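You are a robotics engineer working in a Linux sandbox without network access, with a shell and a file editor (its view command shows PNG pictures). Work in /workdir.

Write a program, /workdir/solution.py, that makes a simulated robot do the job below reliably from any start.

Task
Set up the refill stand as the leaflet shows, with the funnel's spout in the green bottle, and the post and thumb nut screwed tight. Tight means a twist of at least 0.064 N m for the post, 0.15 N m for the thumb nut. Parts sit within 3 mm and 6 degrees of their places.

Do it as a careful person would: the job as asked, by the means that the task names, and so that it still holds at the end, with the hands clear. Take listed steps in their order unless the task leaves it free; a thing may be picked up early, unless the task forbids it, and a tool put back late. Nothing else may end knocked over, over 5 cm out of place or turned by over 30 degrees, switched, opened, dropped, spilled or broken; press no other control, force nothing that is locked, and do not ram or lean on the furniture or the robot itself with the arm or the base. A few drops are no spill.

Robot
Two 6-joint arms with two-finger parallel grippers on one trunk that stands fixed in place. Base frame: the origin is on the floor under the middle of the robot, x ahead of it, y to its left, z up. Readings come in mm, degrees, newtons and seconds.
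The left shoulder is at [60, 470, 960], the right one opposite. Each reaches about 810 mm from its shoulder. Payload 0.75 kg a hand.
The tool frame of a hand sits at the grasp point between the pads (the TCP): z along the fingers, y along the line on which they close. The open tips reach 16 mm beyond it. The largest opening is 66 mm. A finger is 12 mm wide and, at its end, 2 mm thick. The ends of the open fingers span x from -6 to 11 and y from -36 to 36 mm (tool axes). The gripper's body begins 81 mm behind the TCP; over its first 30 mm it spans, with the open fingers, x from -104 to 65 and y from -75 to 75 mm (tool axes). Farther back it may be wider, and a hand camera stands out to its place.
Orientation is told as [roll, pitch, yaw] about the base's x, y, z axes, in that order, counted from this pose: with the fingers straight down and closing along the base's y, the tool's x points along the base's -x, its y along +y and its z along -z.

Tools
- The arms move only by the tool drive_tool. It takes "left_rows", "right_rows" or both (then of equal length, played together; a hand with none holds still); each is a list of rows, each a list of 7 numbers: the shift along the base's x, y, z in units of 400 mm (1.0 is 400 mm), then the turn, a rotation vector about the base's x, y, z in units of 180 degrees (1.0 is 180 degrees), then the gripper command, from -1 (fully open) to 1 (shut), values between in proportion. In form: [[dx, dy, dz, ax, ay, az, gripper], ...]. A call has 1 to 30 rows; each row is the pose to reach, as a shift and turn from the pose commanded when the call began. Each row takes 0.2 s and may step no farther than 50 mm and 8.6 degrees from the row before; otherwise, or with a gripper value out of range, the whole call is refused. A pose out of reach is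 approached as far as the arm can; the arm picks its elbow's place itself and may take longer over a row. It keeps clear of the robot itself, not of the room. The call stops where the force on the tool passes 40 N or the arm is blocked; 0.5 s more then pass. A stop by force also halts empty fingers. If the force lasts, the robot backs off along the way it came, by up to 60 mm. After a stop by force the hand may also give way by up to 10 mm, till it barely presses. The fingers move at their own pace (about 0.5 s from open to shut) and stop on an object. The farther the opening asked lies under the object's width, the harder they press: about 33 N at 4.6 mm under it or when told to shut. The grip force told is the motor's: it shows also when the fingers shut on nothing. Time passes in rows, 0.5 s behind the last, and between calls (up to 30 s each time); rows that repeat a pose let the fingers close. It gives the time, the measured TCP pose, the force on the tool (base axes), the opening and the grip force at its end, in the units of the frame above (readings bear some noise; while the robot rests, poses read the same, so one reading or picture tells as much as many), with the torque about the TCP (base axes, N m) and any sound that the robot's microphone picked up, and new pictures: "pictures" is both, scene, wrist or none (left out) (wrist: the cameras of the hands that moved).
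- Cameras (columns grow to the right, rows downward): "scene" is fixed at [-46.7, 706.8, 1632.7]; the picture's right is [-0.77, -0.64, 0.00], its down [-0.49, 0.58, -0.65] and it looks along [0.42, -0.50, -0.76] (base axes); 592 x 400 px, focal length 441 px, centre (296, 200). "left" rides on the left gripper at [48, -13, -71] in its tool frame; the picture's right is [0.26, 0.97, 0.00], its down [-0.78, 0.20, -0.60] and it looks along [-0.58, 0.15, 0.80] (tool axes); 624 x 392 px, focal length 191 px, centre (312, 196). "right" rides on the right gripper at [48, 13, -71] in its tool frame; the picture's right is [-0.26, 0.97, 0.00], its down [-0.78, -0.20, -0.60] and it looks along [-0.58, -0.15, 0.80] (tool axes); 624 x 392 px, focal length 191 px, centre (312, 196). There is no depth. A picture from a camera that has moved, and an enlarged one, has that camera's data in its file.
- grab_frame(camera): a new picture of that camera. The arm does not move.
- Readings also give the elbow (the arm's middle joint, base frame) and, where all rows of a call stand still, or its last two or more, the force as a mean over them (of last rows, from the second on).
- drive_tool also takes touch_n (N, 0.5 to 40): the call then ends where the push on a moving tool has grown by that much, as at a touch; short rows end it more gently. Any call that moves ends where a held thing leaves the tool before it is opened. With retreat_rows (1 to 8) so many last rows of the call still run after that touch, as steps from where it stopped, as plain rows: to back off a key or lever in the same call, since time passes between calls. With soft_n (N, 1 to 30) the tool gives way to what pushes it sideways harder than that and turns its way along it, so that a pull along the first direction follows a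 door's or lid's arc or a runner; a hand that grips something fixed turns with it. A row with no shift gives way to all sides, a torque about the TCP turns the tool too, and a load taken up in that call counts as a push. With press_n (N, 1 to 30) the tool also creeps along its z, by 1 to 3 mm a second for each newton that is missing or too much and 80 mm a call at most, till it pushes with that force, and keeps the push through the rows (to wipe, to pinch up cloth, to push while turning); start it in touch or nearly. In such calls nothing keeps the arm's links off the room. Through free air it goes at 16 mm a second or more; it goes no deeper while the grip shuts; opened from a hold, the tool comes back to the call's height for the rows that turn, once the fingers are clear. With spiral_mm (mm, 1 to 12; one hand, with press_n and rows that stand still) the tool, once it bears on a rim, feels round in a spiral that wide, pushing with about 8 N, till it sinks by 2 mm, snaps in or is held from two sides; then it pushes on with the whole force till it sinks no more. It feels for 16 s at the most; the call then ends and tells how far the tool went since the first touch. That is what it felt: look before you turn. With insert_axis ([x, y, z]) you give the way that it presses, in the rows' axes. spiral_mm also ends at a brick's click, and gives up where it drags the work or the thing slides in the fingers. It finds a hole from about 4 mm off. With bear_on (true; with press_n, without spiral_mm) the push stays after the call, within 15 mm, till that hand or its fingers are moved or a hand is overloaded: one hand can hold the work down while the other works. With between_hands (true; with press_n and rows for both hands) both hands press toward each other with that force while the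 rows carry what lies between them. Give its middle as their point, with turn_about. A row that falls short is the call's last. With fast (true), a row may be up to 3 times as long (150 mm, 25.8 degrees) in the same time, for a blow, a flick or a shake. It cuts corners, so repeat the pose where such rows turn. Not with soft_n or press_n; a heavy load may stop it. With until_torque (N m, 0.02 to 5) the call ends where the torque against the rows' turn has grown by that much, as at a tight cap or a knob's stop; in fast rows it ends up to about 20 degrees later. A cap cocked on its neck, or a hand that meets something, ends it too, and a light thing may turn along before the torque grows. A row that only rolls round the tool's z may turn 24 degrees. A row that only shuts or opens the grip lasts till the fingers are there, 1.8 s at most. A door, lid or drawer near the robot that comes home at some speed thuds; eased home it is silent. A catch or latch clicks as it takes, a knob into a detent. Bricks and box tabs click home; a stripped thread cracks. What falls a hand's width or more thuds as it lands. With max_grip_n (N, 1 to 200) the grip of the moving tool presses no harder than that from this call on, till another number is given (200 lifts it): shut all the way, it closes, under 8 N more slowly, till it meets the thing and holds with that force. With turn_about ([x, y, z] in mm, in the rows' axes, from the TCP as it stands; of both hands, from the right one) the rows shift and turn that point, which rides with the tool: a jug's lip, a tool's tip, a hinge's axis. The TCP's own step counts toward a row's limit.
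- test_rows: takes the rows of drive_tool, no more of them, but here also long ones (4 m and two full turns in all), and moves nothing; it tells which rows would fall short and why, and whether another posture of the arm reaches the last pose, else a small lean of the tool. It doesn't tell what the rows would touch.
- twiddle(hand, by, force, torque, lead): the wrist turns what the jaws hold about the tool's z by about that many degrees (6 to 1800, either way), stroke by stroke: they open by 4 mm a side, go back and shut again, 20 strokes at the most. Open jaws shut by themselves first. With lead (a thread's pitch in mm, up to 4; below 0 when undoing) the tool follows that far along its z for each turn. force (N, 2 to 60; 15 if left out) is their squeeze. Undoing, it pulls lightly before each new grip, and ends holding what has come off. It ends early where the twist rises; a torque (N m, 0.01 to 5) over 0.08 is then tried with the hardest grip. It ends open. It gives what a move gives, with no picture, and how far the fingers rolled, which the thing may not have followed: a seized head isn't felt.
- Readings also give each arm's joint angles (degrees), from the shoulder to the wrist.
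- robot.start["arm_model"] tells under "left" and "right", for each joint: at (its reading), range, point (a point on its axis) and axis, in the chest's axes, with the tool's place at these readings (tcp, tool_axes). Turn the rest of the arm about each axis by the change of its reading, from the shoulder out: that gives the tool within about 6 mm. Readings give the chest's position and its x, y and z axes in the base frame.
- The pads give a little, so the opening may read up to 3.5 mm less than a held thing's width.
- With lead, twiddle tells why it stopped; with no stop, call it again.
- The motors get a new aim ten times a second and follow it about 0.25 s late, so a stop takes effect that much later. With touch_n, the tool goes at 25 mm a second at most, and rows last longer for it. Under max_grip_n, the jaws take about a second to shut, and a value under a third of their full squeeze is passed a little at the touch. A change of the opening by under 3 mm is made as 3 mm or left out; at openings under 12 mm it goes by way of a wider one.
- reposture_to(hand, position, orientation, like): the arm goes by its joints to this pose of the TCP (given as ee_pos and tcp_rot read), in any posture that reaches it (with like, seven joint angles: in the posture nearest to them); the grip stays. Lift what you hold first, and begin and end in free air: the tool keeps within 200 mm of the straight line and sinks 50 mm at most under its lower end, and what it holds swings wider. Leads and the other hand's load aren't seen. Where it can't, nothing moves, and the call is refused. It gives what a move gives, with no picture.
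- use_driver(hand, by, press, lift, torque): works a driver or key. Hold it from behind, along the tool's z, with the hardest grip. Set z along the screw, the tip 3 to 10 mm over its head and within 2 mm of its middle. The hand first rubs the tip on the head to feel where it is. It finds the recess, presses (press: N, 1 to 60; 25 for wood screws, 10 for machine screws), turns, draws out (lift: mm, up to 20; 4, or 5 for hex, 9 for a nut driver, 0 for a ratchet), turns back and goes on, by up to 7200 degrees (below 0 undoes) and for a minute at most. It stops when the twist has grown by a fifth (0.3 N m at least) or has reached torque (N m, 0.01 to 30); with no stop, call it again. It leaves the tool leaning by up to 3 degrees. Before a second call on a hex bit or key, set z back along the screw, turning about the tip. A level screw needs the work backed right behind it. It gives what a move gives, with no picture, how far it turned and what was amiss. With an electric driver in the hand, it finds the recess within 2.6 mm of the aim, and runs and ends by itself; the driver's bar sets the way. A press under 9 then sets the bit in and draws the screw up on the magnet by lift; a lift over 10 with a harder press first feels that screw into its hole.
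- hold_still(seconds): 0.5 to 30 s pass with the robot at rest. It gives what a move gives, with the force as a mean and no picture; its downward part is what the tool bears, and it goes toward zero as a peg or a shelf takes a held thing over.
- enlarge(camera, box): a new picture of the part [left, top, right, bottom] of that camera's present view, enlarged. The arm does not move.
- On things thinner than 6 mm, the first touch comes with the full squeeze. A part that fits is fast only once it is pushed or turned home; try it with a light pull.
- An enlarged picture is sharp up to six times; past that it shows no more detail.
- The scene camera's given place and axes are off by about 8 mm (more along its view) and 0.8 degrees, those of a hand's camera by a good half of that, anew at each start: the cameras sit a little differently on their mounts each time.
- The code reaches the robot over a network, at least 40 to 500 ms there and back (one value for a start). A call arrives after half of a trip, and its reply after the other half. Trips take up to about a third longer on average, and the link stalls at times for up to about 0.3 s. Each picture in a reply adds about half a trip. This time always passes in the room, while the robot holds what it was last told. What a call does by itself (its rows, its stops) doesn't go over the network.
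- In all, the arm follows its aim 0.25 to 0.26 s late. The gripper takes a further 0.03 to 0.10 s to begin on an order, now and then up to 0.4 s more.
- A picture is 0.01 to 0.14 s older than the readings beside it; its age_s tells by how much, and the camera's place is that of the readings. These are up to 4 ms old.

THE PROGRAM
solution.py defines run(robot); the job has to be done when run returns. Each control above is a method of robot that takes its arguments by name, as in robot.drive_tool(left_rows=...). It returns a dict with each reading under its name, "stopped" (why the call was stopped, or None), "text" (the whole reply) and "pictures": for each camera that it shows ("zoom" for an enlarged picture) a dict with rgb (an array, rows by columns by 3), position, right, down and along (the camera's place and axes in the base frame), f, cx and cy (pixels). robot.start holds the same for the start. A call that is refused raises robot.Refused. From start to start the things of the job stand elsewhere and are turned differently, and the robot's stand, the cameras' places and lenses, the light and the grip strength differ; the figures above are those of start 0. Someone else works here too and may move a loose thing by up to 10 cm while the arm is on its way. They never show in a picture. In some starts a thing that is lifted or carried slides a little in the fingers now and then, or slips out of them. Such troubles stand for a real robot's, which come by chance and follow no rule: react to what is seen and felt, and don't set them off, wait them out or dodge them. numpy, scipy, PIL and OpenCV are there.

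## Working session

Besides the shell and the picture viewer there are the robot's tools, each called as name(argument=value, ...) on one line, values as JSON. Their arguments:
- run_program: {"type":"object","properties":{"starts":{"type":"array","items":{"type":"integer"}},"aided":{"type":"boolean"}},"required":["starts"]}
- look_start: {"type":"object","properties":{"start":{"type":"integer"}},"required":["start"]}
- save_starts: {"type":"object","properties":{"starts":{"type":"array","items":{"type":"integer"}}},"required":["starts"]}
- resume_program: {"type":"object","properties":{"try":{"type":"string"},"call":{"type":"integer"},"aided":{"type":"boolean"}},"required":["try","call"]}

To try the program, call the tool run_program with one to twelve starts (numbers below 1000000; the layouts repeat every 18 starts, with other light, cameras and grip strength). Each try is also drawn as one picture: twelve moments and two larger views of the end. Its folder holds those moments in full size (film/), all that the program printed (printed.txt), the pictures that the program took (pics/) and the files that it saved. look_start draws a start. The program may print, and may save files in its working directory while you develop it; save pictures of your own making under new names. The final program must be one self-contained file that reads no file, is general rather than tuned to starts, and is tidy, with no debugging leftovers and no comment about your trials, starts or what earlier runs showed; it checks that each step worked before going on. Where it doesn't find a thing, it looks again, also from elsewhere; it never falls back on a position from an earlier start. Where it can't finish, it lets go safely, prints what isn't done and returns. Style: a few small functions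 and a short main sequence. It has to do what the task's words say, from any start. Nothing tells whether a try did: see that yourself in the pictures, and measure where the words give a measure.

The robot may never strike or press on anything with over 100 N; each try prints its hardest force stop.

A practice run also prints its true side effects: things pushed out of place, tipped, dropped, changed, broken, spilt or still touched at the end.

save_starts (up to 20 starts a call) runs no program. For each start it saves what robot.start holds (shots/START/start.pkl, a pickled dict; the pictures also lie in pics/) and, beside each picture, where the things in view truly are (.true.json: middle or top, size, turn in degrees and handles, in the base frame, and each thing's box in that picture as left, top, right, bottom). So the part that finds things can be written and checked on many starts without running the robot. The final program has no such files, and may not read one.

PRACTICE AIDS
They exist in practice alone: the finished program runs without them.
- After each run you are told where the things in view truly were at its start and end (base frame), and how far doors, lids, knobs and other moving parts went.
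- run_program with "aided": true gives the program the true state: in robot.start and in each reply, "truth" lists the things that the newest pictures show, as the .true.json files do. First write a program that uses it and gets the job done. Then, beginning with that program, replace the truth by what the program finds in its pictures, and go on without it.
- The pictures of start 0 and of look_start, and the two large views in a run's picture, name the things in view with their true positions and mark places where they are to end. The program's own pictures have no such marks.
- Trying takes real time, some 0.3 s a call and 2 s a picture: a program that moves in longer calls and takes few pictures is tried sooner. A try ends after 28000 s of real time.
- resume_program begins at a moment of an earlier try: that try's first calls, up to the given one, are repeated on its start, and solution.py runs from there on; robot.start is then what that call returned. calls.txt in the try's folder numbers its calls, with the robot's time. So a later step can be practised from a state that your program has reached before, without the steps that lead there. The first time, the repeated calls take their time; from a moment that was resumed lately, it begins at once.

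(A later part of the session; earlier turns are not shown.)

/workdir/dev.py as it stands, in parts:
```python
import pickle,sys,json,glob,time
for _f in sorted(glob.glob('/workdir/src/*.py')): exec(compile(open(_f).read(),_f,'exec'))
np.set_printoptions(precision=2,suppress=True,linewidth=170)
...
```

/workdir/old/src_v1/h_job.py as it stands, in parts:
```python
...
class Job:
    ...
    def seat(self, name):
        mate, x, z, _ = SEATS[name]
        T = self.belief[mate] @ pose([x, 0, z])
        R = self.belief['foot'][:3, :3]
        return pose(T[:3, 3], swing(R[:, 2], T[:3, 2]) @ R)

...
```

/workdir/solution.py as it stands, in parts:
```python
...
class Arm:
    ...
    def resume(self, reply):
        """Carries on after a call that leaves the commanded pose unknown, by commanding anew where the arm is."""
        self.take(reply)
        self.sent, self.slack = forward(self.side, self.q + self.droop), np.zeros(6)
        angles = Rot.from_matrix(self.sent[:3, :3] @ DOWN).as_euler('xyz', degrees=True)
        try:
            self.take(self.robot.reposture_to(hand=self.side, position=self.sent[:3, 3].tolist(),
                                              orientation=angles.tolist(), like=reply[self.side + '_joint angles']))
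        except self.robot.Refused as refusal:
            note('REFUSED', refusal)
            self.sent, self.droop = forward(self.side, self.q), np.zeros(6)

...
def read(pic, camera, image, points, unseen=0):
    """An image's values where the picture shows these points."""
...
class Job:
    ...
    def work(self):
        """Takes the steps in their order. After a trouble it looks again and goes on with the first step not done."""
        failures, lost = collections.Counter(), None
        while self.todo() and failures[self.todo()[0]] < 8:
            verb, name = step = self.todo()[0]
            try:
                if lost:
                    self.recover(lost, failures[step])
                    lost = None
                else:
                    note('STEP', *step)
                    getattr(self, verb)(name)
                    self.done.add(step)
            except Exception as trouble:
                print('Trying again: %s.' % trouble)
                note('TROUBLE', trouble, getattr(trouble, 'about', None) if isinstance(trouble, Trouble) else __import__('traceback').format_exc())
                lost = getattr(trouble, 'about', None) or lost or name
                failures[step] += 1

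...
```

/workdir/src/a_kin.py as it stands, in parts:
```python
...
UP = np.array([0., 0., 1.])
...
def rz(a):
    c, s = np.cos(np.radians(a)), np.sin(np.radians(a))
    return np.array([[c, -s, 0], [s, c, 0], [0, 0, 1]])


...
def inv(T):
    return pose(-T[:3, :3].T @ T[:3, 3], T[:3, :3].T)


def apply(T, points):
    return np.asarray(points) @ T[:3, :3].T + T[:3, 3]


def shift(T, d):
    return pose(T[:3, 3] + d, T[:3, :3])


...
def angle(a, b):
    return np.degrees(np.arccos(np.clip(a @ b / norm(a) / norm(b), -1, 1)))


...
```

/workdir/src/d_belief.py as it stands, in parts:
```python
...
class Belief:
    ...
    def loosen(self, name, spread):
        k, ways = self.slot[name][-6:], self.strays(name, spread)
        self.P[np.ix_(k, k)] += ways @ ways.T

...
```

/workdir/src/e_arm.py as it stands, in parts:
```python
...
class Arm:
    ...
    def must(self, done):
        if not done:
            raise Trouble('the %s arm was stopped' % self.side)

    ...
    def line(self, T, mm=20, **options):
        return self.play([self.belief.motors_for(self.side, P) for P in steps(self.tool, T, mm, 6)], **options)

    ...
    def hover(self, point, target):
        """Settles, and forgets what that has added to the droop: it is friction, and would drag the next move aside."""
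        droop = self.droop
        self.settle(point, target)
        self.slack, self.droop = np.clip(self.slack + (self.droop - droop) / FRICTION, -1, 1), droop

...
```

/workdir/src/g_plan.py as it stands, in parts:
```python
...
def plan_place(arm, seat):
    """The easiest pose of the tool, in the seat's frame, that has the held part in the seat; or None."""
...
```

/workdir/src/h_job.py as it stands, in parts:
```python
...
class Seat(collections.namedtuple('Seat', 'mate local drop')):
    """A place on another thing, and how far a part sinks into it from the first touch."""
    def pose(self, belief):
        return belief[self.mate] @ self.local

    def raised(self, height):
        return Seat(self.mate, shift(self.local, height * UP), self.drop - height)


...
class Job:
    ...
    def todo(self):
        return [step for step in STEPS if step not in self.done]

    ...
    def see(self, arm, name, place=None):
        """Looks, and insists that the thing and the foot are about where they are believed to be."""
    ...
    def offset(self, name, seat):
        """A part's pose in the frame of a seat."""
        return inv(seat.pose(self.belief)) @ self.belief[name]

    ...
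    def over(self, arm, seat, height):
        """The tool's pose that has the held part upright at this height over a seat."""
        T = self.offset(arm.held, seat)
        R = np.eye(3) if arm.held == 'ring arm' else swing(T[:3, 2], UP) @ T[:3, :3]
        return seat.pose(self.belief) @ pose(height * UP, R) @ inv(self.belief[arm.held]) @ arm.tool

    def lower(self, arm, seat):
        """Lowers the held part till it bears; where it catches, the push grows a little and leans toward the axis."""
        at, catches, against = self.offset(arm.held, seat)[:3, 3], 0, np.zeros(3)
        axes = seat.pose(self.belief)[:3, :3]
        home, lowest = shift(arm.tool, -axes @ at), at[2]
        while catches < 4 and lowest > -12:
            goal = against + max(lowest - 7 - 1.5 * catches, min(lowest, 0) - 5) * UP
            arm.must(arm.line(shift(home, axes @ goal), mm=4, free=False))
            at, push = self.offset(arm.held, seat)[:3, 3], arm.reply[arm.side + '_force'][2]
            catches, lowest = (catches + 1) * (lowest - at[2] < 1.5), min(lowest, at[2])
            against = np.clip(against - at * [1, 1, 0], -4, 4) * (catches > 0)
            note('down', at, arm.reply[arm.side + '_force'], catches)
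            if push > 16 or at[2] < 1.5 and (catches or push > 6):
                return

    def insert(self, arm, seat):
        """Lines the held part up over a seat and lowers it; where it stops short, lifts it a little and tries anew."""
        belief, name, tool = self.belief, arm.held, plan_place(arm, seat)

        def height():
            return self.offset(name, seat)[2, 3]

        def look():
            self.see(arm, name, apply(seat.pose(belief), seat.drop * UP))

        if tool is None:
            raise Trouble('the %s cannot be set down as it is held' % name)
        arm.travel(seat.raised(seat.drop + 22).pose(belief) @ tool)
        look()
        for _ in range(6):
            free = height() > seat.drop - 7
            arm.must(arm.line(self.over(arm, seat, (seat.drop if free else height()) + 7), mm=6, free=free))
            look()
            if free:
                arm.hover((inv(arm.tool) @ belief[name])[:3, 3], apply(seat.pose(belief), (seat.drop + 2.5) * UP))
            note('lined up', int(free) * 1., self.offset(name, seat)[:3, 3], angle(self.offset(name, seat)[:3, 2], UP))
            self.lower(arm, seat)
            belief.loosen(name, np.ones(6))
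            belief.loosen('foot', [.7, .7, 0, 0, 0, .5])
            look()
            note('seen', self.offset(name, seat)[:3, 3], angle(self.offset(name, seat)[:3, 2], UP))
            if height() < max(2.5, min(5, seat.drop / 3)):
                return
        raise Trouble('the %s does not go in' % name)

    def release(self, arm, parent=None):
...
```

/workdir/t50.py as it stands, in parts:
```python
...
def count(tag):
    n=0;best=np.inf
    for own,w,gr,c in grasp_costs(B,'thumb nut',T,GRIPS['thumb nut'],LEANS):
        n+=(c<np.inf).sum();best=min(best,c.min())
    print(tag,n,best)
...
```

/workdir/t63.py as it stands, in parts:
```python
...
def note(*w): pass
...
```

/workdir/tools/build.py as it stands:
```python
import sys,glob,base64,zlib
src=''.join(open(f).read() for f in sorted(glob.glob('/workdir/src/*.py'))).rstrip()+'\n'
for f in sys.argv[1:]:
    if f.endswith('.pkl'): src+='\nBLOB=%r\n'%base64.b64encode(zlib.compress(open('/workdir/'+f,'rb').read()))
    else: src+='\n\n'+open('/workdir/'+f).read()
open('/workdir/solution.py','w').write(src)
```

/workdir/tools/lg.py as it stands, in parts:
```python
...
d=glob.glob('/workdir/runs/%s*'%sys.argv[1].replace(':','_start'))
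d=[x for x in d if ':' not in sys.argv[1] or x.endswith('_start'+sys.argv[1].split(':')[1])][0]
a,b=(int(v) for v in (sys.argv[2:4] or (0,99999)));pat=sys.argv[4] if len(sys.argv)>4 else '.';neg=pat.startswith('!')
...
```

```bash
cd /workdir && cat src/g_plan.py src/g_push.py; cat devlog.py; cat tools/sub.py
```

```text
# ---------------------------------------------------------------- planning grasps and ways

# For each part: the heights at which it may be held, each with its width there.
GRIPS = {'post': [(131, 12), (103, 12), (50, 12)], 'sleeve': [(106, 22), (85, 22), (40, 22)], 'cup': [(18, 58), (6, 58)],
         'bottle': [(68, 38), (52, 38), (22, 38)], 'ring arm': [(21, 28), (25, 28), (9, 28)], 'thumb nut': [(10.5, 28), (4, 28)],
         'funnel': [(78, 58), (41, 29.6)], 'strainer': [(19, 58), (4, 52)], 'lid': [(22.5, 18), (2, 46.6)]}
LEANS = 0, 10, -10, 20, -20, 30, -30, 45, -45, 60, -60, 75, -75, 90, -90
AZIMUTHS = range(0, 360, 15)
HULLS = [ConvexHull(h).equations for h in FINGER + PALM]
BEYOND = np.vstack([grid((-156, 180), (156, 300), 12) + z * UP for z in (20, 50, 80)])
PLATFORM = grid((100, 180), (-700, 700), 20) + 836 * UP
SWEEP = surface([lathe((25, 150), (42, 184), (62, 196), (66, 230), (82, 244), (117, 259), (117, 312), (55, 315),
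                       (55, 400))], 12)


def hand_hulls(gap):
    return [(hull + [0, gap / 2, 0]) * [1, side, 1] for hull in FINGER for side in (-1, 1)] + PALM


def hand_skin(T, gap):
    """Points all over a hand."""
    return apply(T, np.vstack([np.linspace(a, b, int(norm(b - a) / 14) + 2)
                               for hull in hand_hulls(gap) for a, b in itertools.combinations(hull, 2)]))


def hand_room(T, gap, points):
    """How clear a hand is of these points; its body is given a wider berth than its fingers."""
    p, room = apply(inv(T), points), 99
    p = p[(p[:, 2] < 45) & (np.abs(p[:, 1]) < 105) & (p[:, 0] < 95) & (p[:, 0] > -180)]
    p[:, 1] = np.abs(p[:, 1])
    for k, planes in enumerate(HULLS):
        offset, berth = (gap / 2, 0) if k < len(FINGER) else (0, 4)
        outside = planes[:, :3] @ p.T + (planes[:, 3] - planes[:, 1] * offset)[:, None]
        room = min(room, outside.max(0).min(initial=99) - berth)
    return room


class Scene:
    """What a hand has to keep clear of, as points; the things named are left out."""

    def __init__(self, belief, *without, extra=()):
        self.world = {n: T for n, T in belief.world().items() if n not in without}
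        skins = [apply(T, SKIN[n]) for n, T in self.world.items()]
        points = np.vstack([apply(self.world['post board'], BEYOND), PLATFORM, *skins, *extra])
        self.points = points[points[:, 2] > TABLE + BOARD + 2]
        self.tree = cKDTree(self.points)
        self.boards = [(inv(self.world[b]), SHAPES[b][0][1][1, :2]) for b in BOARDS]

    def above_floor(self, points):
        over = sum((np.abs(apply(T, points)[:, :2]) < half + 4).all(1) for T, half in self.boards)
        return (points[:, 2] - TABLE - BOARD * over).min()

    def hand(self, T, gap):
        hulls = [apply(T, hull) for hull in hand_hulls(gap)]
        clear = min(self.above_floor(np.vstack(hulls[:4])) + 2, self.above_floor(np.vstack(hulls[4:])) - 6)
        return clear if clear < 0 else min(clear, hand_room(T, gap, self.points))

    def thing(self, name, T):
        points = apply(T, SKIN[name][::2])
        return min(self.tree.query(points, distance_upper_bound=40)[0].min() - 2, self.above_floor(points))


def opening(width):
    return min(66, width + 22)


def hold(height, width, azimuth, tilt):
    """The tool's pose in the frame of a part that it holds at this height; a thin part is held by the very tips."""
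    R = aim(azimuth, tilt)
    return pose(height * UP - R @ [2.5, 0, max(8, 19 - width / 2)], R)


def backed(T, distance):
    return shift(T, -distance * T[:3, 2])


def strain(belief, side, poses):
    """How awkward these poses are for an arm; infinite if one is out of its reach."""
    room = min(leeway(belief.motors_for(side, T)) for T in poses)
    return np.inf if room < 0 else max(0, 14 - room) ** 2 / 30


def stance(belief, sides, scene, tool, lift, gap, grace=0):
    """For each arm, what it costs to come to this pose with the fingers open and to rise from it by lift."""
    if tool[2, 2] > 0.2:
        return np.full(len(sides), np.inf)
    poses = [tool, backed(tool, 50), shift(tool, lift * UP), backed(tool, 20)]
    reach, clear = np.array([strain(belief, side, poses[:3]) for side in sides]), 99
    for T in poses if reach.min() < np.inf else []:
        clear = min(clear, scene.hand(T, gap) + grace)
        if clear < 1.5:
            return reach + np.inf
    return reach + 30 / clear


def rise(belief, name, T):
    """How far a part is lifted from a pose to get it clear."""
    scene = Scene(belief, name)
    return 15 + next((h for h in range(15, 200, 10) if scene.thing(name, shift(T, h * UP)) > 6), 15)


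Plan = collections.namedtuple('Plan', 'cost side grasp width giver meeting', defaults=[None] * 5)


def grasp_costs(belief, name, T, grips, leans, lift=None):
    """For each lean and grip: its own cost, its width, its grasps all round, and what each costs each arm at T."""
    scene, lift = Scene(belief, name, extra=[apply(T, SKIN[name])]), lift or rise(belief, name, T)
    for tilt, (k, (height, width)) in itertools.product(leans, enumerate(grips)):
        grasps = [hold(height, width, azimuth, tilt) for azimuth in AZIMUTHS]
        costs = np.array([stance(belief, SIDES, scene, T @ G, lift, opening(width)) for G in grasps])
        yield abs(tilt) / 12 + 2 * k + 2 * (tilt < 0) + 12 * (tilt > 60), width, grasps, costs


def seat_costs(belief, name, seat):
    """The same in a seat, into which a round part goes at any turn."""
    for own, width, grasps, costs in grasp_costs(belief, name, seat.pose(belief), GRIPS[name][:-1], LEANS, seat.drop + 15):
        yield own, width, grasps, costs if name == 'ring arm' else np.tile(costs.min(0), (len(costs), 1))


def plan_move(belief, name, start, seat):
    """The easiest way for one hand to take a part from start and lower it into a seat; or None."""
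    best, picks = Plan(np.inf), grasp_costs(belief, name, start, GRIPS[name][:-1], LEANS)
    for (own, width, grasps, place), pick in zip(seat_costs(belief, name, seat), picks):
        cost = own + pick[3] + place
        a, s = np.unravel_index(cost.argmin(), cost.shape)
        best = min(best, Plan(cost.min(), SIDES[s], grasps[a], width), key=lambda plan: plan.cost)
        if own > best.cost + 14:
            break
    return best if best.side else None


def plan_meeting(belief, name, giver, taker):
    """What it costs the hands to meet in the air on a part with these grasps, and the giver's pose there."""
    scene, best, across = Scene(belief, name), (np.inf, None), -np.sign(SHOULDER[giver.side][1])
    for place, azimuth, tilt, roll in itertools.product([(310, 0, 1020), (350, 0, 1130)], (60, 90, 120), (30, 60, 90),
                                                        range(0, 360, 30)):
        give = pose(place, aim(across * azimuth, tilt) @ rz(roll))
        take = give @ inv(giver.grasp) @ taker.grasp
        if (give[1, 2] - take[1, 2]) * across > 1:
            cost = sum(strain(belief, p.side, [T, backed(T, 55)]) for p, T in ((giver, give), (taker, take)))
            if cost < best[0] and min(scene.hand(T, 66) for T in (give, take)) > 15:
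                best = cost, give
    return best


def plan_relay(belief, name, start, seat):
    """A way for one hand to take a part from start and pass it to the other, which lowers it into a seat; or None."""
    def plans(options, k):
        return [Plan(own * k + costs[a, s], SIDES[s], grasps[a], width)
                for own, width, grasps, costs in options for a, s in zip(*np.nonzero(costs < np.inf))]

    givers = plans(grasp_costs(belief, name, start, GRIPS[name], range(-165, 181, 15)), 0)
    takers, pairs = plans(seat_costs(belief, name, seat), 1), []
    for giver in sorted(givers, key=lambda p: p.cost - 8 * p.grasp[2, 2])[:40:2]:
        skin = np.vstack([hand_skin(giver.grasp, gap) for gap in (giver.width, opening(giver.width))])
        for taker in takers:
            facing = giver.grasp[:3, 2] @ taker.grasp[:3, 2]
            if taker.side != giver.side and facing < 0.1:
                pairs.append((giver.cost + taker.cost + 8 * facing, giver, taker, skin))
    found = []
    for cost, giver, taker, skin in sorted(pairs, key=lambda pair: pair[0]):
        if len(found) < 12 and all(hand_room(backed(taker.grasp, back), gap, skin) > 7
                                   for back, gap in ((0, taker.width), (0, opening(taker.width)), (25, 66))):
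            extra, meeting = plan_meeting(belief, name, giver, taker)
            found.append(taker._replace(cost=cost + extra, giver=giver, meeting=meeting))
    return min((plan for plan in found if plan.cost < np.inf), key=lambda plan: plan.cost, default=None)


def plan_place(arm, seat):
    """The easiest pose of the tool, in the seat's frame, that has the held part in the seat; or None."""
    belief, name = arm.belief, arm.held
    goal, grasp = seat.pose(belief), inv(belief[name]) @ arm.tool
    scene = Scene(belief, name, extra=[apply(goal, SKIN[name])])
    options = [pose(R=rz(a)) @ grasp for a in ([0] if name == 'ring arm' else range(0, 360, 5))]
    costs = [stance(belief, [arm.side], scene, goal @ G, seat.drop + 15, opening(arm.gap), 3)[0] for G in options]
    note('place', min(costs))
    return options[int(np.argmin(costs))] if min(costs) < np.inf else None


def plan_steady(belief, side):
    """The easiest pose, in the ring arm's frame, for holding the ring while the other hand turns the thumb nut."""
    scene = Scene(belief, extra=[apply(belief['post'], SWEEP)])
    options = [shift(hold(5, 46, a, tilt), [RECESS - STUD, 0, 0]) for a in AZIMUTHS for tilt in (-45, -55, -65, 75, 90)]
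    costs = [stance(belief, [side], scene, belief['ring arm'] @ G, 0, 66)[0] + 3 * abs(G[0, 1]) for G in options]
    note('steady', min(costs))
    if min(costs) == np.inf:
        raise Trouble('the ring cannot be held')
    return options[int(np.argmin(costs))]


def plan_twist(belief, side, name):
    """The pose, in a threaded part's frame, in which the last joint is on its axis and in the middle of its range."""
    options = [pose((GRIPS[name][0][0] + 8.5) * UP, aim(a)) for a in AZIMUTHS]
    return min(options, key=lambda G: abs(belief.motors_for(side, belief[name] @ G)[5]))


def plan_views(belief, side, place):
    """Poses from which a hand's camera sees a place from up to three sides."""
    scene, poses = Scene(belief), []
    for azimuth in bearing(place - SHOULDER[side]) + np.array([-40, 0, 40]):
        for distance, tilt in itertools.product((260, 330, 400), (-15, -35, 5)):
            R = aim(azimuth, tilt)
            T = pose(place - R @ (distance * ry(-47)[:, 2] + belief.mount[side][:3, 3]), R)
            if strain(belief, side, [T]) < 3 and scene.hand(T, 66) > 25 and T[2, 3] > TABLE + 150:
                poses.append(T)
                break
    return poses


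def joint_steps(a, b):
    n = int(np.abs((b - a) / [4, 4, 4, 7, 7, 8]).max()) + 1
    return [a + (b - a) * (i + 1) / n for i in range(n)]


def plan_way(arm, T, extra=()):
    """Motor angles that take the hand, and what it holds, well clear of everything to T."""
    belief, side = arm.belief, arm.side
    other = hand_skin(belief[OTHER[side]], 50)
    scene, goal = Scene(belief, arm.held, extra=[other, *extra]), belief.motors_for(side, T)
    errors, carried = belief.x[belief.slot[side]], arm.held and inv(arm.tool) @ belief[arm.held]

    def clear(q):
        tool = true_tool(side, q, errors)[0]
        return min(scene.hand(tool, arm.gap), scene.thing(arm.held, tool @ carried) if arm.held else 99)

    def raised(T, height, inward):
        toward = (SHOULDER[side] - T[:3, 3]) * [1, 1, 0]
        return belief.motors_for(side, shift(T, height * UP + inward * toward / norm(toward)))

    wanted, best = min(22, clear(arm.q) - 1, clear(goal) - 1), (-np.inf, None)
    halfway = true_tool(side, (arm.q + goal) / 2, errors)[0]
    top = max(arm.tool[2, 3], T[2, 3])
    routes = [[]]
    for height, inward in itertools.product((0, 35, 70, 110, 160, 220), (0, 50, 120)):
        ends = [raised(P, top + height - P[2, 3], inward) for P in (arm.tool, halfway, T)]
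        routes += [ends[:1], ends[1:2], ends[2:], ends[::2], ends]
    for via in routes:
        if all(leeway(q) > -3 for q in via):
            stops = [arm.q, *via, goal]
            path, least = [q for a, b in zip(stops, stops[1:]) for q in joint_steps(a, b)], np.inf
            for q in path:
                least = min(least, clear(q))
                if least <= best[0]:
                    break
            best = max(best, (least, path), key=lambda b: b[0])
            if least >= wanted:
                break
    if best[0] < min(wanted, 4):
        raise Trouble('no clear way for the %s hand' % side)
    return best[1]


# ---------------------------------------------------------------- planning where the foot is pushed

# The pushes, each a place and a direction: against the foot's sides, then with its stud in the fingers.
FLANKS = ([[(x, 50 * s, 0), (0, -s, 0)] for x in (-66, -30, 0, 30, 66) for s in (-1, 1)]
          + [[(85 * s, y, 0), (-s, 0, 0)] for y in (-30, 0, 30) for s in (-1, 1)])
PUSHES = np.array(FLANKS + [[(STUD, 0, 0), rz(a)[:, 0]] for a in range(0, 360, 30)])
BY_STUD = np.arange(len(PUSHES)) >= len(FLANKS)
LENGTHS = np.array([12, 24, 36, 50, 65])
GYRATION = 80.
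STANDOFF = 9
SHUT_FINGERS = [(-2, 8.5), (-2, 2), [16]], [(-5.5, 10.5), (-6.4, 6.4), [6]]


def pushed(place, direction, length):
    """The foot's pose, in its own frame, after a finger has pushed a place on its side this far."""
    R = np.eye(3)
    for _ in range(4):
        R = rz(np.degrees(length / 4 * np.cross(R @ place, direction)[2] / (GYRATION ** 2 + place @ place))) @ R
    return pose(place + direction * length - R @ place, R)


PUSHED = np.array([[pushed(*side, length) for length in LENGTHS] for side in PUSHES])


def foot_gaps(feet, points):
    """How far the foot, in each of these poses, is from each of the points as seen from above."""
    local = (points[:, :2] - feet[..., None, :2, 3]) @ feet[..., :2, :2]
    out = np.abs(local) - SHAPES['foot'][0][1][1, :2]
    return norm(np.maximum(out, 0), axis=-1) + np.minimum(out.max(-1), 0)


def awkwardness(feet, margin=0):
    """How far the foot is from where the right hand can screw and the left hand can serve the recess and the ring."""
    stud, recess = (feet[..., :2, 3] + x * feet[..., :2, 0] for x in (STUD, RECESS))
    yaw = np.degrees(np.arctan2(feet[..., 1, 0], feet[..., 0, 0]))
    excess = [1.5 * (np.abs(wrap(yaw - 112)) - 75), norm(stud - SHOULDER['right'][:2], axis=-1) - 530,
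              norm(recess - SHOULDER['left'][:2], axis=-1) - 675, 245 - recess[..., 0]]
    return np.maximum(np.array(excess) + margin, 0).sum(0)


def shadow(belief, names):
    """Points that cover these things as seen from above."""
    points = np.vstack([apply(belief[n], SKIN[n]) for n in names if n in belief] + [np.full((1, 3), 1e4)])
    return np.unique((points * [1, 1, 0] / 6).round(), axis=0) * 6


def loose_parts(belief):
    return [name for name in GRIPS if name in belief and belief.anchor[name][0] is None]


def within_reach(foot):
    """For each push, whether a hand can make it: fingers that pull toward the shoulder can't lean away from it."""
    out = apply(foot, PUSHES[:, 0])[:, :2] - np.array([SHOULDER[side][:2] for side in SIDES])[:, None]
    outward = (out * (PUSHES[:, 1] @ foot[:2, :3].T)).sum(-1) / norm(out, axis=-1)
    limit = np.where(BY_STUD, 630, np.interp(outward, [-1, -0.4, 0, 0.7], [545, 560, 620, 660]))
    return (norm(out, axis=-1) < limit).any(0)


def marks(foot):
    """For each push, numbers that tell where on the table it starts and which way it goes."""
    return np.c_[apply(foot, PUSHES[:, 0]), 60 * PUSHES[:, 1] @ foot[:3, :3].T]


def push_series(belief, barred=()):
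    """A short series of pushes, each with its length, that gets the foot as near to a handy place as may be.

    Pushes like those whose marks are barred are left out."""
    foot, loose, boards = belief['foot'], shadow(belief, [*loose_parts(belief), 'leaflet']), shadow(belief, BOARDS)
    front = min(boards[:, 0].min() - 30, shadow(belief, ['foot'])[:, 0].min() - 12)
    walls = np.vstack([loose, boards, grid((front, front), (-400, 300), 12)])
    crowd = cKDTree(np.vstack([loose, apply(belief['post board'], BEYOND)])[:, :2])
    room = min(10, foot_gaps(foot, walls).min() - 1)
    built = len(belief.family('foot')) > 1
    beam, best = [(foot, [])], (2 * awkwardness(foot) + 60 * (awkwardness(foot) > 0), [])
    for depth in range(1, 11):
        options, cells = [], {}
        for T, series in beam if best[0] > 10 * depth else []:
            feet, finger = T @ PUSHED, apply(T, PUSHES[:, 0] - 14 * PUSHES[:, 1])[:, :2]
            gaps = foot_gaps(feet, walls[foot_gaps(T, walls) < 90]).min(-1, initial=99)
            usable = (crowd.query(finger)[0] > 16) & within_reach(T) & (finger[:, 0] > 205) & ~(BY_STUD & built)
            for mark in barred:
                usable &= norm(marks(T) - mark, axis=1) > 28
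            cost = 2 * awkwardness(feet, 10) + 60 * (awkwardness(feet) > 0) + 0.6 * np.maximum(0, 22 - gaps) + 10 * depth
            allowed = np.nonzero((np.minimum.accumulate(gaps, axis=1) > room) & usable[:, None])
            options += [(cost[k, n], feet[k, n], series + [(k, LENGTHS[n])]) for k, n in zip(*allowed)]
        for cost, T, series in sorted(options, key=lambda o: o[0]):
            if len(cells) < 30:
                cells.setdefault((*(T[:2, 3] // 18), bearing(T[:, 0]) // 7), (T, series))
                best = min(best, (cost, series))
        beam = list(cells.values())
    return best[1]


def push_poses(push, outward):
    """The tool's poses for a push, in the foot's frame, with their costs. Slanting fingers would ride over its edge."""
    place, direction = PUSHES[push]
    for lean, tilt, quarter in itertools.product((0, 8, 16, 25), (0, 12, -12, 25), range(4)):
        R = rz(outward) @ ry(-lean) @ rz(-outward) @ aim(bearing(direction) + 90 * quarter, tilt)
        end, shank = (np.array(list(itertools.product(*span))) @ R.T for span in SHUT_FINGERS)
        wedge = max(0, (shank @ direction).max() - (end @ direction).max())
        if BY_STUD[push] and quarter % 2 and not tilt:
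            yield lean / 4, pose(place + 22 * UP - R @ [3, 0, 14], R)
        elif not BY_STUD[push] and wedge < 2.3:
            tip = place - direction * (STANDOFF + (end @ direction).max() + wedge) - R[:, 2] * 16 * (1 - np.abs(direction))
            yield (lean + abs(tilt)) / 8 + 1.5 * wedge, pose([tip[0], tip[1], 5 - end[:, 2].min()], R)


def plan_push(belief, push, length):
    """The easiest pose of a hand, in the foot's frame, from which it makes a push; or None."""
    foot, best, gap = belief['foot'], Plan(np.inf), 26 * BY_STUD[push]
    now, later = Scene(belief, 'foot'), Scene(belief, *belief.family('foot'))
    for side in SIDES:
        for cost, start in push_poses(push, bearing(PUSHES[push, 0] - apply(inv(foot), SHOULDER[side]))):
            for scene, way in (now, 0), (later, (STANDOFF + length) / 2), (later, STANDOFF + length):
                if cost < best.cost:
                    cost += stance(belief, [side], scene, foot @ shift(start, way * PUSHES[push, 1]), 50, gap)[0] / 3
            best = min(best, Plan(cost, side, start, gap), key=lambda plan: plan.cost)
    return best if best.side else None
import pickle, time as _time
np.set_printoptions(precision=2, suppress=True, linewidth=200)
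_SH={'stand foot':'foot','spacer sleeve':'sleeve','ring arm':'ring arm','bottle cup':'cup','refill bottle':'bottle','funnel lid':'lid','thumb nut':'thumb nut','post board':'post board','funnel board':'funnel board','funnel':'funnel','post':'post','strainer':'strainer'}
_LOG=open('log.txt','w');_T0=_time.time();_NOW=[0.,0];_TRUTH={};_LOOKS=[]
def _fmt(w):
    if isinstance(w,dict): return '{'+' '.join('%s:%.2f'%(k.replace(' board','B').replace(' ',''),v) for k,v in w.items())+'}'
    if isinstance(w,(float,np.floating)): return '%.2f'%w
    return str(w)
def note(*words):
    print('[%d %.0fs %.0fr]'%(_NOW[1],_NOW[0],_time.time()-_T0),*map(_fmt,words),file=_LOG,flush=True)
_CAP=[2300]
class _Cap(BaseException): pass
class Spy:
    def __init__(self,robot): self.r=robot;self.start=robot.start;self.Refused=robot.Refused
    def __getattr__(self,n):
        f=getattr(self.r,n)
        def g(**k):
            r=f(**k);_NOW[1]+=1;_NOW[0]=r.get('time',_NOW[0])
            for t in r.get('truth') or []:
                if t['name'] in _SH and 'size' in t: _TRUTH[_SH[t['name']]]=dict(t,at=_NOW[1])
            if r.get('stopped') and 'torque grew' not in r['stopped']: note('STOPPED',n,r['stopped'])
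            for line in r['text'].split('\n'):
                if 'sound' in line or 'heard' in line: note('SOUND',line)
                elif line and not line.startswith(('left_','right_','chest','time','stopped')) and 'joints allow' not in line and n in('drive_tool','reposture_to'): note('TEXT',n,line[:200])
            if _NOW[1]>_CAP[0]: _CAP[0]=1e9;note('CAPPED');raise _Cap()
            return r
        return g
def _draw(pic,cam,world):
    im=pic.rgb.copy()
    for n in world:
        e,_=visible_edges(pic,cam,n,world)
        for uv,o in zip(pic.pixels(apply(inv(cam)@world[n],e[:,:3])),e[:,9]):
            cv2.circle(im,tuple((uv*16).round().astype(int).tolist()),9,(255,0,255) if o else (0,255,255),-1,cv2.LINE_AA,4)
    return im
_look=Arm.look
def _spylook(self,*spots,**k):
    before=self.belief.state()
    sc=_look(self,*spots,**k);n=_NOW[1]
    note('look',self.side,sc)
    cam=self.belief.camera(self.pics[0])[0]
    pickle.dump(dict(pics=[dict(rgb=cv2.imencode('.png',p.rgb,[16,1])[1],f=p.f,cx=p.centre[0]+.5,cy=p.centre[1]+.5) for p in self.pics],side=self.side,q=self.q,gap=self.gap,before=before,after=self.belief.state(),motors=dict(self.belief.motors),mount=self.belief.mount,truth=dict(_TRUTH)),open('look%04d.pkl'%n,'wb'))
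    return sc
Arm.look=_spylook
def compare(B,*names):
    for n in names or list(B.anchor):
        if n in _TRUTH and n in B:
            t=_TRUTH[n];T=B[n];mid=(SKIN[n].max(0)+SKIN[n].min(0))/2
            note('   ',n,'err',apply(T,mid)-t['centre'],'tilt %.1f/%s'%(angle(T[:3,2],UP),t['tilt']),'yaw %.1f/%s'%(bearing(T[:,0]),t['yaw']),t['centre'],'@',t['at'])
def status(a,*w):
    r=a.reply;note(*w,'tool',a.tool[:3,3],'gap',a.gap,'F',r[a.side+'_force'],'M',r[a.side+'_moment'],'grip',r[a.side+'_grasp_force'])
_views=Job.views
def _spyviews(self,side,which):
    pics=_views(self,side,which)
    pickle.dump(dict(pics=[dict(rgb=cv2.imencode('.png',p.rgb,[16,1])[1],f=p.f,cx=p.centre[0]+.5,cy=p.centre[1]+.5,q=p.motors) for p in pics],side=side,gap=self.arms[side].gap,state=self.belief.state(),motors=dict(self.belief.motors),mount=self.belief.mount,truth=dict(_TRUTH)),open('views%04d.pkl'%_NOW[1],'wb'))
    return pics
Job.views=_spyviews
def checkpoint(J,label):
    J.arms['left'].robot.hold_still(seconds=.5)
    st=dict(belief=J.belief.__dict__,arms={s:{k:v for k,v in a.__dict__.items() if k not in('robot','belief','pics','reply')} for s,a in J.arms.items()},job={k:v for k,v in J.__dict__.items() if k not in('belief','arms')},call=_NOW[1])
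    pickle.dump(st,open('state%04d.pkl'%_NOW[1],'wb'));note('CHECKPOINT',label,_NOW[1])
def revive(robot,blob):
    import base64,zlib
    st=pickle.loads(zlib.decompress(base64.b64decode(blob)));J=Job.__new__(Job);J.__dict__.update(st['job']);_NOW[1]=st['call']
    J.belief=Belief();J.belief.__dict__.update(st['belief']);J.arms={}
    for s,d in st['arms'].items():
        a=J.arms[s]=Arm.__new__(Arm);a.__dict__.update(d);a.robot=robot;a.belief=J.belief;a.reply=robot.start
    return J
def _spystep(verb):
    f=getattr(Job,verb)
    def g(self,name):
        f(self,name);self.done.add((verb,name))
        compare(self.belief,*({name:0,'foot':0} if verb not in('survey','inspect') else ()));checkpoint(self,verb+' '+name)
    setattr(Job,verb,g)
for _v in ('survey','position','mount','screw','inspect'): _spystep(_v)
_recover=Job.recover
def _spyrecover(self,lost,failures):
    self.pending=(lost,failures);checkpoint(self,'trouble');self.pending=None
    try: _recover(self,lost,failures)
    finally: compare(self.belief,*[n for n in self.belief.world() if n==lost or n in _TRUTH and norm(apply(self.belief[n],(SKIN[n].max(0)+SKIN[n].min(0))/2)-_TRUTH[n]['centre'])>12]or['foot'])
Job.recover=_spyrecover
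_run=run;_Job=Job
def run(robot):
    global Job
    robot=Spy(robot)
    if 'BLOB' in globals():
        J=revive(robot,BLOB)
        if 'experiment' in globals(): return experiment(J)
        Job=lambda r:J
        if getattr(J,'pending',None):
            with contextlib.suppress(Trouble): J.recover(*J.pending)
    _CAP[0]+=_NOW[1]
    try: _run(robot)
    except _Cap: print('capped')
    finally: note('END cpu',_time.process_time())
def sub(f,a,b,n=1):
    f=f if '/' in f or f.endswith('.py') else [g for g in __import__('glob').glob('/workdir/src/%s*'%f)][0]
    s=open(f).read();assert a in s,(f,a);open(f,'w').write(s.replace(a,b,n))
```

```bash
cd /workdir && cat > e.py <<'EOF'
from tools.sub import sub
sub('h','''    def raised(self, height):
        return Seat(self.mate, shift(self.local, height * UP), self.drop - height)
''','''    def shifted(self, d):
        return Seat(self.mate, self.local @ pose(d), self.drop - d[2])

    def raised(self, height):
        return self.shifted(height * UP)
''')
sub('h','''            if push > 16 or at[2] < 1.5 and (catches or push > 6):''','''            if push > (7 if at[2] > seat.drop - 2.5 else 16) or at[2] < 2 and (catches or push > 6):''')
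sub('h','''        """Lines the held part up over a seat and lowers it; where it stops short, lifts it a little and tries anew."""
        belief, name, tool = self.belief, arm.held, plan_place(arm, seat)

        def height():
            return self.offset(name, seat)[2, 3]

        def look():
            self.see(arm, name, apply(seat.pose(belief), seat.drop * UP))
''','''        """Lines the held part up over a seat and lowers it; where it stops short, lifts it and aims a little aside."""
        belief, name, tool, aside = self.belief, arm.held, plan_place(arm, seat), np.zeros(3)

        def look():
            self.see(arm, name, apply(seat.pose(belief), seat.drop * UP))
            return self.offset(name, seat)[:3, 3]
''')
sub('h','''        look()
        for _ in range(6):
            free = height() > seat.drop - 7
            arm.must(arm.line(self.over(arm, seat, (seat.drop if free else height()) + 7), mm=6, free=free))
            look()
            if free:
                arm.hover((inv(arm.tool) @ belief[name])[:3, 3], apply(seat.pose(belief), (seat.drop + 2.5) * UP))
            note('lined up', int(free) * 1., self.offset(name, seat)[:3, 3], angle(self.offset(name, seat)[:3, 2], UP))
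            self.lower(arm, seat)
            belief.loosen(name, np.ones(6))
            belief.loosen('foot', [.7, .7, 0, 0, 0, .5])
            look()
            note('seen', self.offset(name, seat)[:3, 3], angle(self.offset(name, seat)[:3, 2], UP))
            if height() < max(2.5, min(5, seat.drop / 3)):
                return
''','''        at = look()
        for attempt in range(8):
            free, goal = at[2] > seat.drop - 7, seat.shifted(aside)
            arm.must(arm.line(self.over(arm, goal, (seat.drop if free else at[2]) + 7), mm=6, free=free))
            look()
            if free:
                arm.hover((inv(arm.tool) @ belief[name])[:3, 3], apply(goal.pose(belief), (seat.drop + 2.5) * UP))
            note('lined up', int(free) * 1., self.offset(name, seat)[:3, 3], angle(self.offset(name, seat)[:3, 2], UP), aside)
            self.lower(arm, goal)
            belief.loosen(name, np.ones(6))
            belief.loosen('foot', [.7, .7, 0, 0, 0, .5])
            at = look()
            note('seen', self.offset(name, seat)[:3, 3], angle(self.offset(name, seat)[:3, 2], UP))
            if at[2] < max(2.5, min(5, seat.drop / 3)):
                return
            on_rim = at[2] > seat.drop - 7
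            aside = np.clip(aside - at * [.7, .7, 0], -2.5, 2.5) if on_rim else 1.3 * rz(137 * attempt)[:, 0]
''')
EOF
python3 e.py && ls runs/037_start99 | grep state; ls runs/037_start96 | grep state; cat tools/lg.py; python3 tools/lg.py 037:99 93 300 '!look|down' | cut -c1-170 | head -50
```

```text
state0041.pkl
state0093.pkl
state0207.pkl
state0355.pkl
state0433.pkl
state0473.pkl
state0521.pkl
state0571.pkl
state0615.pkl
state0794.pkl
state0844.pkl
state0888.pkl
state0934.pkl
state0945.pkl
state0041.pkl
state0042.pkl
state0101.pkl
state0247.pkl
state0338.pkl
state0387.pkl
state0450.pkl
state0559.pkl
state0637.pkl
state0721.pkl
state0767.pkl
state0951.pkl
state1005.pkl
state1043.pkl
state1087.pkl
state1099.pkl
import sys,glob,re
d=glob.glob('/workdir/runs/%s*'%sys.argv[1].replace(':','_start'))
d=[x for x in d if ':' not in sys.argv[1] or x.endswith('_start'+sys.argv[1].split(':')[1])][0]
a,b=(int(v) for v in (sys.argv[2:4] or (0,99999)));pat=sys.argv[4] if len(sys.argv)>4 else '.';neg=pat.startswith('!')
for l in open(d+'/log.txt'):
    m=re.match(r'\[(\d+) \d+s \d+r\] *(.*)',l)
    if m and a<=int(m[1])<=b and bool(re.search(pat.lstrip('!'),m[2]))!=neg:
        t=re.sub(r'np\.\w+\(([^)]*)\)',r'\1',m[2]);t=re.sub(r'(\d\.\d\d)\d+',r'\1',t);t=re.sub(r'(\d\d\.\d)\d',r'\1',t);t=re.sub(r' +',' ',t).replace('[ ','[').replace(' ]',']').replace('.0,',',').replace('.0]',']').replace(':0.',':.')
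        print(m[1],t[:190])
93 CHECKPOINT position foot 93
93 STEP mount post
93 sits post [-12.3 -168.1 -14.7] 0.67 -124.8
93 plan post (5.63, 'right') 0.00 12 None
114 in hand [-2.27 -1.77 142] [0.03 0.01 -1.] 11.0
114 place 2.28
124 lined up 1.00 [0.33 -0.12 12.3] 0.48
131 seen [1.85 0.22 10.8] 0.15
140 lined up 1.00 [0.06 -0.12 11.5] 0.22
147 seen [1.62 0.28 11.3] 0.89
159 lined up 1.00 [2.24 0.17 14.9] 1.14
167 seen [3.87 0.15 11.4] 2.78
179 lined up 1.00 [3.62 1.73 14.8] 1.01
187 seen [2.27 0.83 11.2] 0.93
194 lined up 1.00 [-0.17 -0.11 11.5] 0.48
200 seen [-0.57 -0.02 0.96] 0.51
206 sits post [-0.43 -0.06 1.78] 0.62 -124.8
206 post err [-0.13 1.29 0.52] tilt 0.6/0 yaw -80.5/-77.0 [360, -37, 853] @ 206
206 foot err [0.84 0.8 -0.93] tilt 0.4/0 yaw 44.4/44.0 [395, -2, 765] @ 206
207 CHECKPOINT mount post 207
207 STEP screw post
230 regrip 0.86 [-0.26 0. 4.36]
233 stroke True 149.7 [-0.18 -0.8 0.] [0.05, 0.03, -0.03] [-0.23 -1.18 -0.8 0.13 0.24 -0.11]
242 regrip 0.56 [-0.36 -0.03 3.3]
245 stroke True 149.6 [-0.19 -0.76 0.] [-0.02, 0.07, 0] [-0.04 -1.31 -0.35 0.13 -0.06 -0.11]
254 regrip 0.80 [-0.32 -0. 2.3]
257 stroke True 149.6 [-0.2 -0.73 0.] [0.11, 0.03, 0.01] [-0.03 -1.31 -1.1 0.13 -0.02 -0.01]
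266 regrip 0.77 [-0.34 -0.03 1.02]
270 stroke False 32.6 [-0.29 -0.73 0.] [0.14, -0.05, 0.02] [-0.03 -1.35 -1.23 0.13 -0.09 0.08]
279 regrip 0.18 [0.03 0.1 0.43]
```

```bash
cd /workdir && cat > exp.py <<'EOF'
def experiment(J):
    verb,name=J.todo()[0]
    try: getattr(J,verb)(name)
    except Trouble as t: note('TROUBLE',t)
EOF
python3 tools/build.py devlog.py runs/037_start99/state0093.pkl exp.py; grep -n CHECKPOINT runs/037_start96/log.txt runs/037_start100/log.txt | cut -c1-120
```

```text
runs/037_start96/log.txt:32:[41 87s 422r] CHECKPOINT survey table 41
runs/037_start96/log.txt:36:[42 88s 422r] CHECKPOINT position foot 42
runs/037_start96/log.txt:65:[101 172s 503r] CHECKPOINT mount post 101
runs/037_start96/log.txt:93:[247 351s 654r] CHECKPOINT screw post 247
runs/037_start96/log.txt:156:[338 473s 767r] CHECKPOINT mount sleeve 338
runs/037_start96/log.txt:179:[387 548s 836r] CHECKPOINT mount cup 387
runs/037_start96/log.txt:213:[450 670s 1073r] CHECKPOINT mount bottle 450
runs/037_start96/log.txt:292:[559 809s 1283r] CHECKPOINT trouble 559
runs/037_start96/log.txt:349:[637 897s 1438r] CHECKPOINT trouble 637
runs/037_start96/log.txt:391:[721 1011s 1593r] CHECKPOINT mount ring arm 721
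runs/037_start96/log.txt:411:[767 1072s 1667r] CHECKPOINT mount thumb nut 767
runs/037_start96/log.txt:468:[951 1315s 2158r] CHECKPOINT screw thumb nut 951
runs/037_start96/log.txt:496:[1005 1388s 2243r] CHECKPOINT mount funnel 1005
runs/037_start96/log.txt:518:[1043 1441s 2311r] CHECKPOINT mount strainer 1043
runs/037_start96/log.txt:538:[1087 1499s 2379r] CHECKPOINT mount lid 1087
runs/037_start96/log.txt:554:[1099 1521s 2396r] CHECKPOINT inspect stand 1099
runs/037_start100/log.txt:32:[41 84s 423r] CHECKPOINT survey table 41
runs/037_start100/log.txt:67:[95 156s 480r] CHECKPOINT position foot 95
runs/037_start100/log.txt:131:[224 300s 630r] CHECKPOINT mount post 224
runs/037_start100/log.txt:159:[366 467s 762r] CHECKPOINT screw post 366
runs/037_start100/log.txt:220:[447 575s 866r] CHECKPOINT mount sleeve 447
runs/037_start100/log.txt:240:[492 634s 936r] CHECKPOINT mount cup 492
runs/037_start100/log.txt:264:[541 700s 1012r] CHECKPOINT mount bottle 541
runs/037_start100/log.txt:294:[601 779s 1105r] CHECKPOINT mount ring arm 601
runs/037_start100/log.txt:315:[644 836s 1175r] CHECKPOINT mount thumb nut 644
runs/037_start100/log.txt:373:[822 1062s 1599r] CHECKPOINT screw thumb nut 822
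runs/037_start100/log.txt:396:[865 1119s 1670r] CHECKPOINT mount funnel 865
runs/037_start100/log.txt:417:[904 1171s 1753r] CHECKPOINT mount strainer 904
runs/037_start100/log.txt:437:[944 1226s 1828r] CHECKPOINT mount lid 944
runs/037_start100/log.txt:453:[955 1246s 1845r] CHECKPOINT inspect stand 955
```

resume_program(try="037_start99", call=93, aided=true)

```text
start 99: the program ran to its end; ended at 203 s after 43 calls; force stops 0; side effects: none; picture: runs/038_start99/film.png
truly, at the start (base frame, mm): stand foot middle [442.0, 4.0, 765.0], turned 23.0 degrees; spacer sleeve middle [484.0, -263.0, 815.0], turned -80.0 degrees; ring arm middle [402.0, -301.0, 771.0], turned 129.0 degrees; bottle cup middle [319.0, 319.0, 768.0], turned 95.0 degrees; refill bottle middle [497.0, 308.0, 802.0], turned -87.0 degrees; funnel middle [442.0, 223.0, 798.0], turned -155.0 degrees; strainer middle [337.0, 132.0, 766.0], turned -90.0 degrees; funnel lid middle [315.0, 223.0, 770.0], turned -89.0 degrees; post middle [467.0, -165.0, 839.0], turned -80.0 degrees; thumb nut middle [308.0, -268.0, 762.0], turned 180.0 degrees; funnel board middle [385.0, 223.0, 781.0], turned -96.0 degrees; post board middle [411.0, -220.0, 775.0], turned -80.0 degrees; refill stand leaflet middle [677.0, 248.0, 883.0], turned -95.0 degrees
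truly, at the end (base frame, mm): stand foot middle [395.0, -3.0, 765.0], turned 44.0 degrees; spacer sleeve middle [484.0, -263.0, 815.0], turned -80.0 degrees; ring arm middle [402.0, -301.0, 771.0], turned 129.0 degrees; bottle cup middle [319.0, 319.0, 768.0], turned 95.0 degrees; refill bottle middle [497.0, 308.0, 802.0], turned -87.0 degrees; funnel middle [442.0, 223.0, 798.0], turned -155.0 degrees; strainer middle [337.0, 132.0, 766.0], turned -90.0 degrees; funnel lid middle [315.0, 223.0, 770.0], turned -89.0 degrees; post middle [360.0, -38.0, 853.0], turned -34.0 degrees; thumb nut middle [308.0, -268.0, 762.0], turned 180.0 degrees; post board middle [411.0, -220.0, 775.0], turned -80.0 degrees; funnel board middle [385.0, 223.0, 781.0], turned -96.0 degrees; crumpled wet wipe middle [644.0, -176.0, 762.0], its own corners [[578.0, -137.0, 778.0], [610.0, -213.0, 753.0], [680.0, -230.0, 770.0], [669.0, -133.0, 753.0]], 54% lying open; refill stand leaflet middle [677.0, 248.0, 883.0], turned -95.0 degrees
```

```bash
cd /workdir && python3 tools/lg.py 038:99 93 300 '!look' | cut -c1-170 | head -50; python3 tools/build.py devlog.py runs/037_start100/state0095.pkl exp.py
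```

```text
93 sits post [-12.3 -168.1 -14.7] 0.67 -124.8
93 plan post (5.63, 'right') 0.00 12 None
113 in hand [-0.29 -0.51 143.1] [0.02 0. -1.] 11.0
113 place 2.27
123 lined up 1.00 [-0.01 0.23 13.6] 0.58 [0. 0. 0.]
124 down [0.87 0.25 8.15] [-0.3, -0.5, 0.6] 0
125 down [1.2 0.25 3.74] [0.3, 1.1, 0.6] 0
126 down [-0.67 -0.16 -0.55] [0.5, 1.2, 7.1] 0
129 seen [-0.11 0.12 -0.28] 0.57
135 sits post [0.3 0.65 -1.62] 0.47 -79.8
135 post err [-0.17 2.14 -2.76] tilt 0.2/0 yaw -35.1/-34.0 [360, -38, 853] @ 135
135 foot err [0.89 1.55 -0.79] tilt 0.7/0 yaw 44.7/44.0 [395, -3, 765] @ 135
136 CHECKPOINT mount post 136
```

resume_program(try="037_start100", call=95, aided=true)

```text
start 100: the program ran to its end; ended at 204 s after 38 calls; force stops 0; side effects: none; picture: runs/039_start100/film.png
truly, at the start (base frame, mm): stand foot middle [343.0, -21.0, 765.0], turned 15.0 degrees; spacer sleeve middle [421.0, -332.0, 815.0], turned -87.0 degrees; ring arm middle [345.0, -280.0, 771.0], turned -87.0 degrees; bottle cup middle [249.0, 330.0, 768.0], turned -94.0 degrees; refill bottle middle [352.0, 340.0, 802.0], turned -177.0 degrees; funnel middle [415.0, 158.0, 792.0], turned -30.0 degrees; strainer middle [294.0, 184.0, 766.0], turned -35.0 degrees; funnel lid middle [309.0, 268.0, 770.0], turned -94.0 degrees; post middle [416.0, -232.0, 839.0], turned -87.0 degrees; thumb nut middle [275.0, -214.0, 763.0], turned -10.0 degrees; funnel board middle [313.0, 267.0, 781.0], turned -94.0 degrees; post board middle [353.0, -280.0, 775.0], turned -87.0 degrees; refill stand leaflet middle [597.0, 216.0, 883.0], turned -93.0 degrees; crumpled wet wipe middle [594.0, -176.0, 762.0], its own corners [[528.0, -137.0, 778.0], [560.0, -213.0, 753.0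], [630.0, -230.0, 770.0], [619.0, -133.0, 753.0]], 54% lying open
truly, at the end (base frame, mm): stand foot middle [317.0, -8.0, 765.0], turned 49.0 degrees; spacer sleeve middle [420.0, -332.0, 815.0], turned -87.0 degrees; ring arm middle [345.0, -280.0, 771.0], turned -87.0 degrees; bottle cup middle [249.0, 330.0, 768.0], turned -94.0 degrees; refill bottle middle [352.0, 340.0, 802.0], turned -177.0 degrees; funnel middle [415.0, 158.0, 792.0], turned -30.0 degrees; strainer middle [294.0, 184.0, 766.0], turned -35.0 degrees; funnel lid middle [309.0, 268.0, 770.0], turned -94.0 degrees; post middle [285.0, -45.0, 853.0], turned -121.0 degrees; thumb nut middle [275.0, -214.0, 763.0], turned -10.0 degrees; post board middle [353.0, -280.0, 775.0], turned -87.0 degrees; funnel board middle [313.0, 267.0, 781.0], turned -94.0 degrees; crumpled wet wipe middle [594.0, -176.0, 762.0], its own corners [[528.0, -137.0, 778.0], [560.0, -213.0, 753.0], [630.0, -230.0, 770.0], [619.0, -133.0, 753.0]], 54% lying open; refill stand leaflet middle [597.0, 216.0, 883.0], turned -93.0 degrees
truly, parts that move: elbow rub flip lid turns from 0 (shut) to 150 (open) degrees: -0 at the start, -0 to -0 on the way, -0 at the end; night lotion flip lid turns from 0 (shut) to 150 (open) degrees: -0 at the start, -0 to -0 on the way, -0 at the end
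```

```bash
cd /workdir && python3 tools/lg.py 039:100 93 300 '!look' | cut -c1-170 | head -20; cat > tools/final.py <<'EOF'
"""builds the tidy solution.py (no notes)"""
import ast,glob,re,sys
src=''.join(open(f).read() for f in sorted(glob.glob('/workdir/src/*.py'))).rstrip()+'\n'
src=src.replace("def note(*words):\n    pass\n\n\n","")
tree=ast.parse(src);drop=set()
for n in ast.walk(tree):
    if isinstance(n,ast.Expr) and isinstance(n.value,ast.Call) and getattr(n.value.func,'id','')=='note':
        drop|=set(range(n.lineno,n.end_lineno+1))
src=''.join(l for i,l in enumerate(src.splitlines(True),1) if i not in drop)
src=src.replace("except self.robot.Refused as refusal:\n            self.sent,","except self.robot.Refused:\n            self.sent,")
tree=ast.parse(src)
assert 'note' not in src and 'traceback' not in src
# unused names
for f in ast.walk(tree):
    if isinstance(f,ast.FunctionDef):
        st={n.id for n in ast.walk(f) if isinstance(n,ast.Name) and isinstance(n.ctx,ast.Store)}|{a.arg for a in f.args.args}|{h.name for h in ast.walk(f) if isinstance(h,ast.ExceptHandler) and h.name}
        ld={n.id for n in ast.walk(f) if isinstance(n,ast.Name) and isinstance(n.ctx,ast.Load)}
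        un=st-ld-{'_','self'}
        if un: print('unused in',f.name,un)
words=re.findall(r'\w+',src)
for n in ast.walk(tree):
    if isinstance(n,(ast.FunctionDef,ast.ClassDef)) and words.count(n.name)<2 and not n.name.startswith('__'): print('unused def',n.name)
for n in tree.body:
    if isinstance(n,ast.Assign):
        for t in ast.walk(n):
            if isinstance(t,ast.Name) and isinstance(t.ctx,ast.Store) and words.count(t.id)<2: print('unused const',t.id)
for i,l in enumerate(src.splitlines(),1):
    if len(l)>125: print('long',i,len(l),l.strip()[:60])
out=sys.argv[1] if len(sys.argv)>1 else '/workdir/solution.py'
open(out,'w').write(src);print(len(src.splitlines()),'lines',len(src),'chars')
EOF
python3 tools/final.py /tmp/final.py
```

```text
95 sits post [-55.2 -221.5 -14.3] 0.62 -136.5
95 plan post (5.63, 'right') 0.00 12 None
111 in hand [-1.38 0.87 145.1] [0.02 -0.01 -1.] 10.9
111 place 2.36
121 lined up 1.00 [-0.34 -0.08 12.5] 0.35 [0. 0. 0.]
122 down [-0.38 0.5 5.43] [0.3, 1.6, 1.4] 0
123 down [-1.95 -0.62 0.46] [-1, -1.9, 10.4] 0
126 seen [-0.31 -0.09 0.78] 0.09
132 sits post [-0.89 -0.59 -0.26] 0.07 -170.5
132 post err [-6.47 -0.77 -1.02] tilt 0.2/0 yaw -121.5/-121.0 [285, -45, 853] @ 132
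132 foot err [-5.36 1.05 -0.59] tilt 0.1/0 yaw 49.1/49.0 [317, -8, 765] @ 132
133 CHECKPOINT mount post 133
long 934 133 return 0.6 * along + 0.4 * (inside * (1 - 0.6 * outside)).me
long 940 126 return self.at(self.colour, apply(T, e[:, :3] - e[:, 6:9] / 
long 1045 129 'bottle': [(68, 38), (52, 38), (22, 38)], 'ring arm': [(21, 
1958 lines 97683 chars
```

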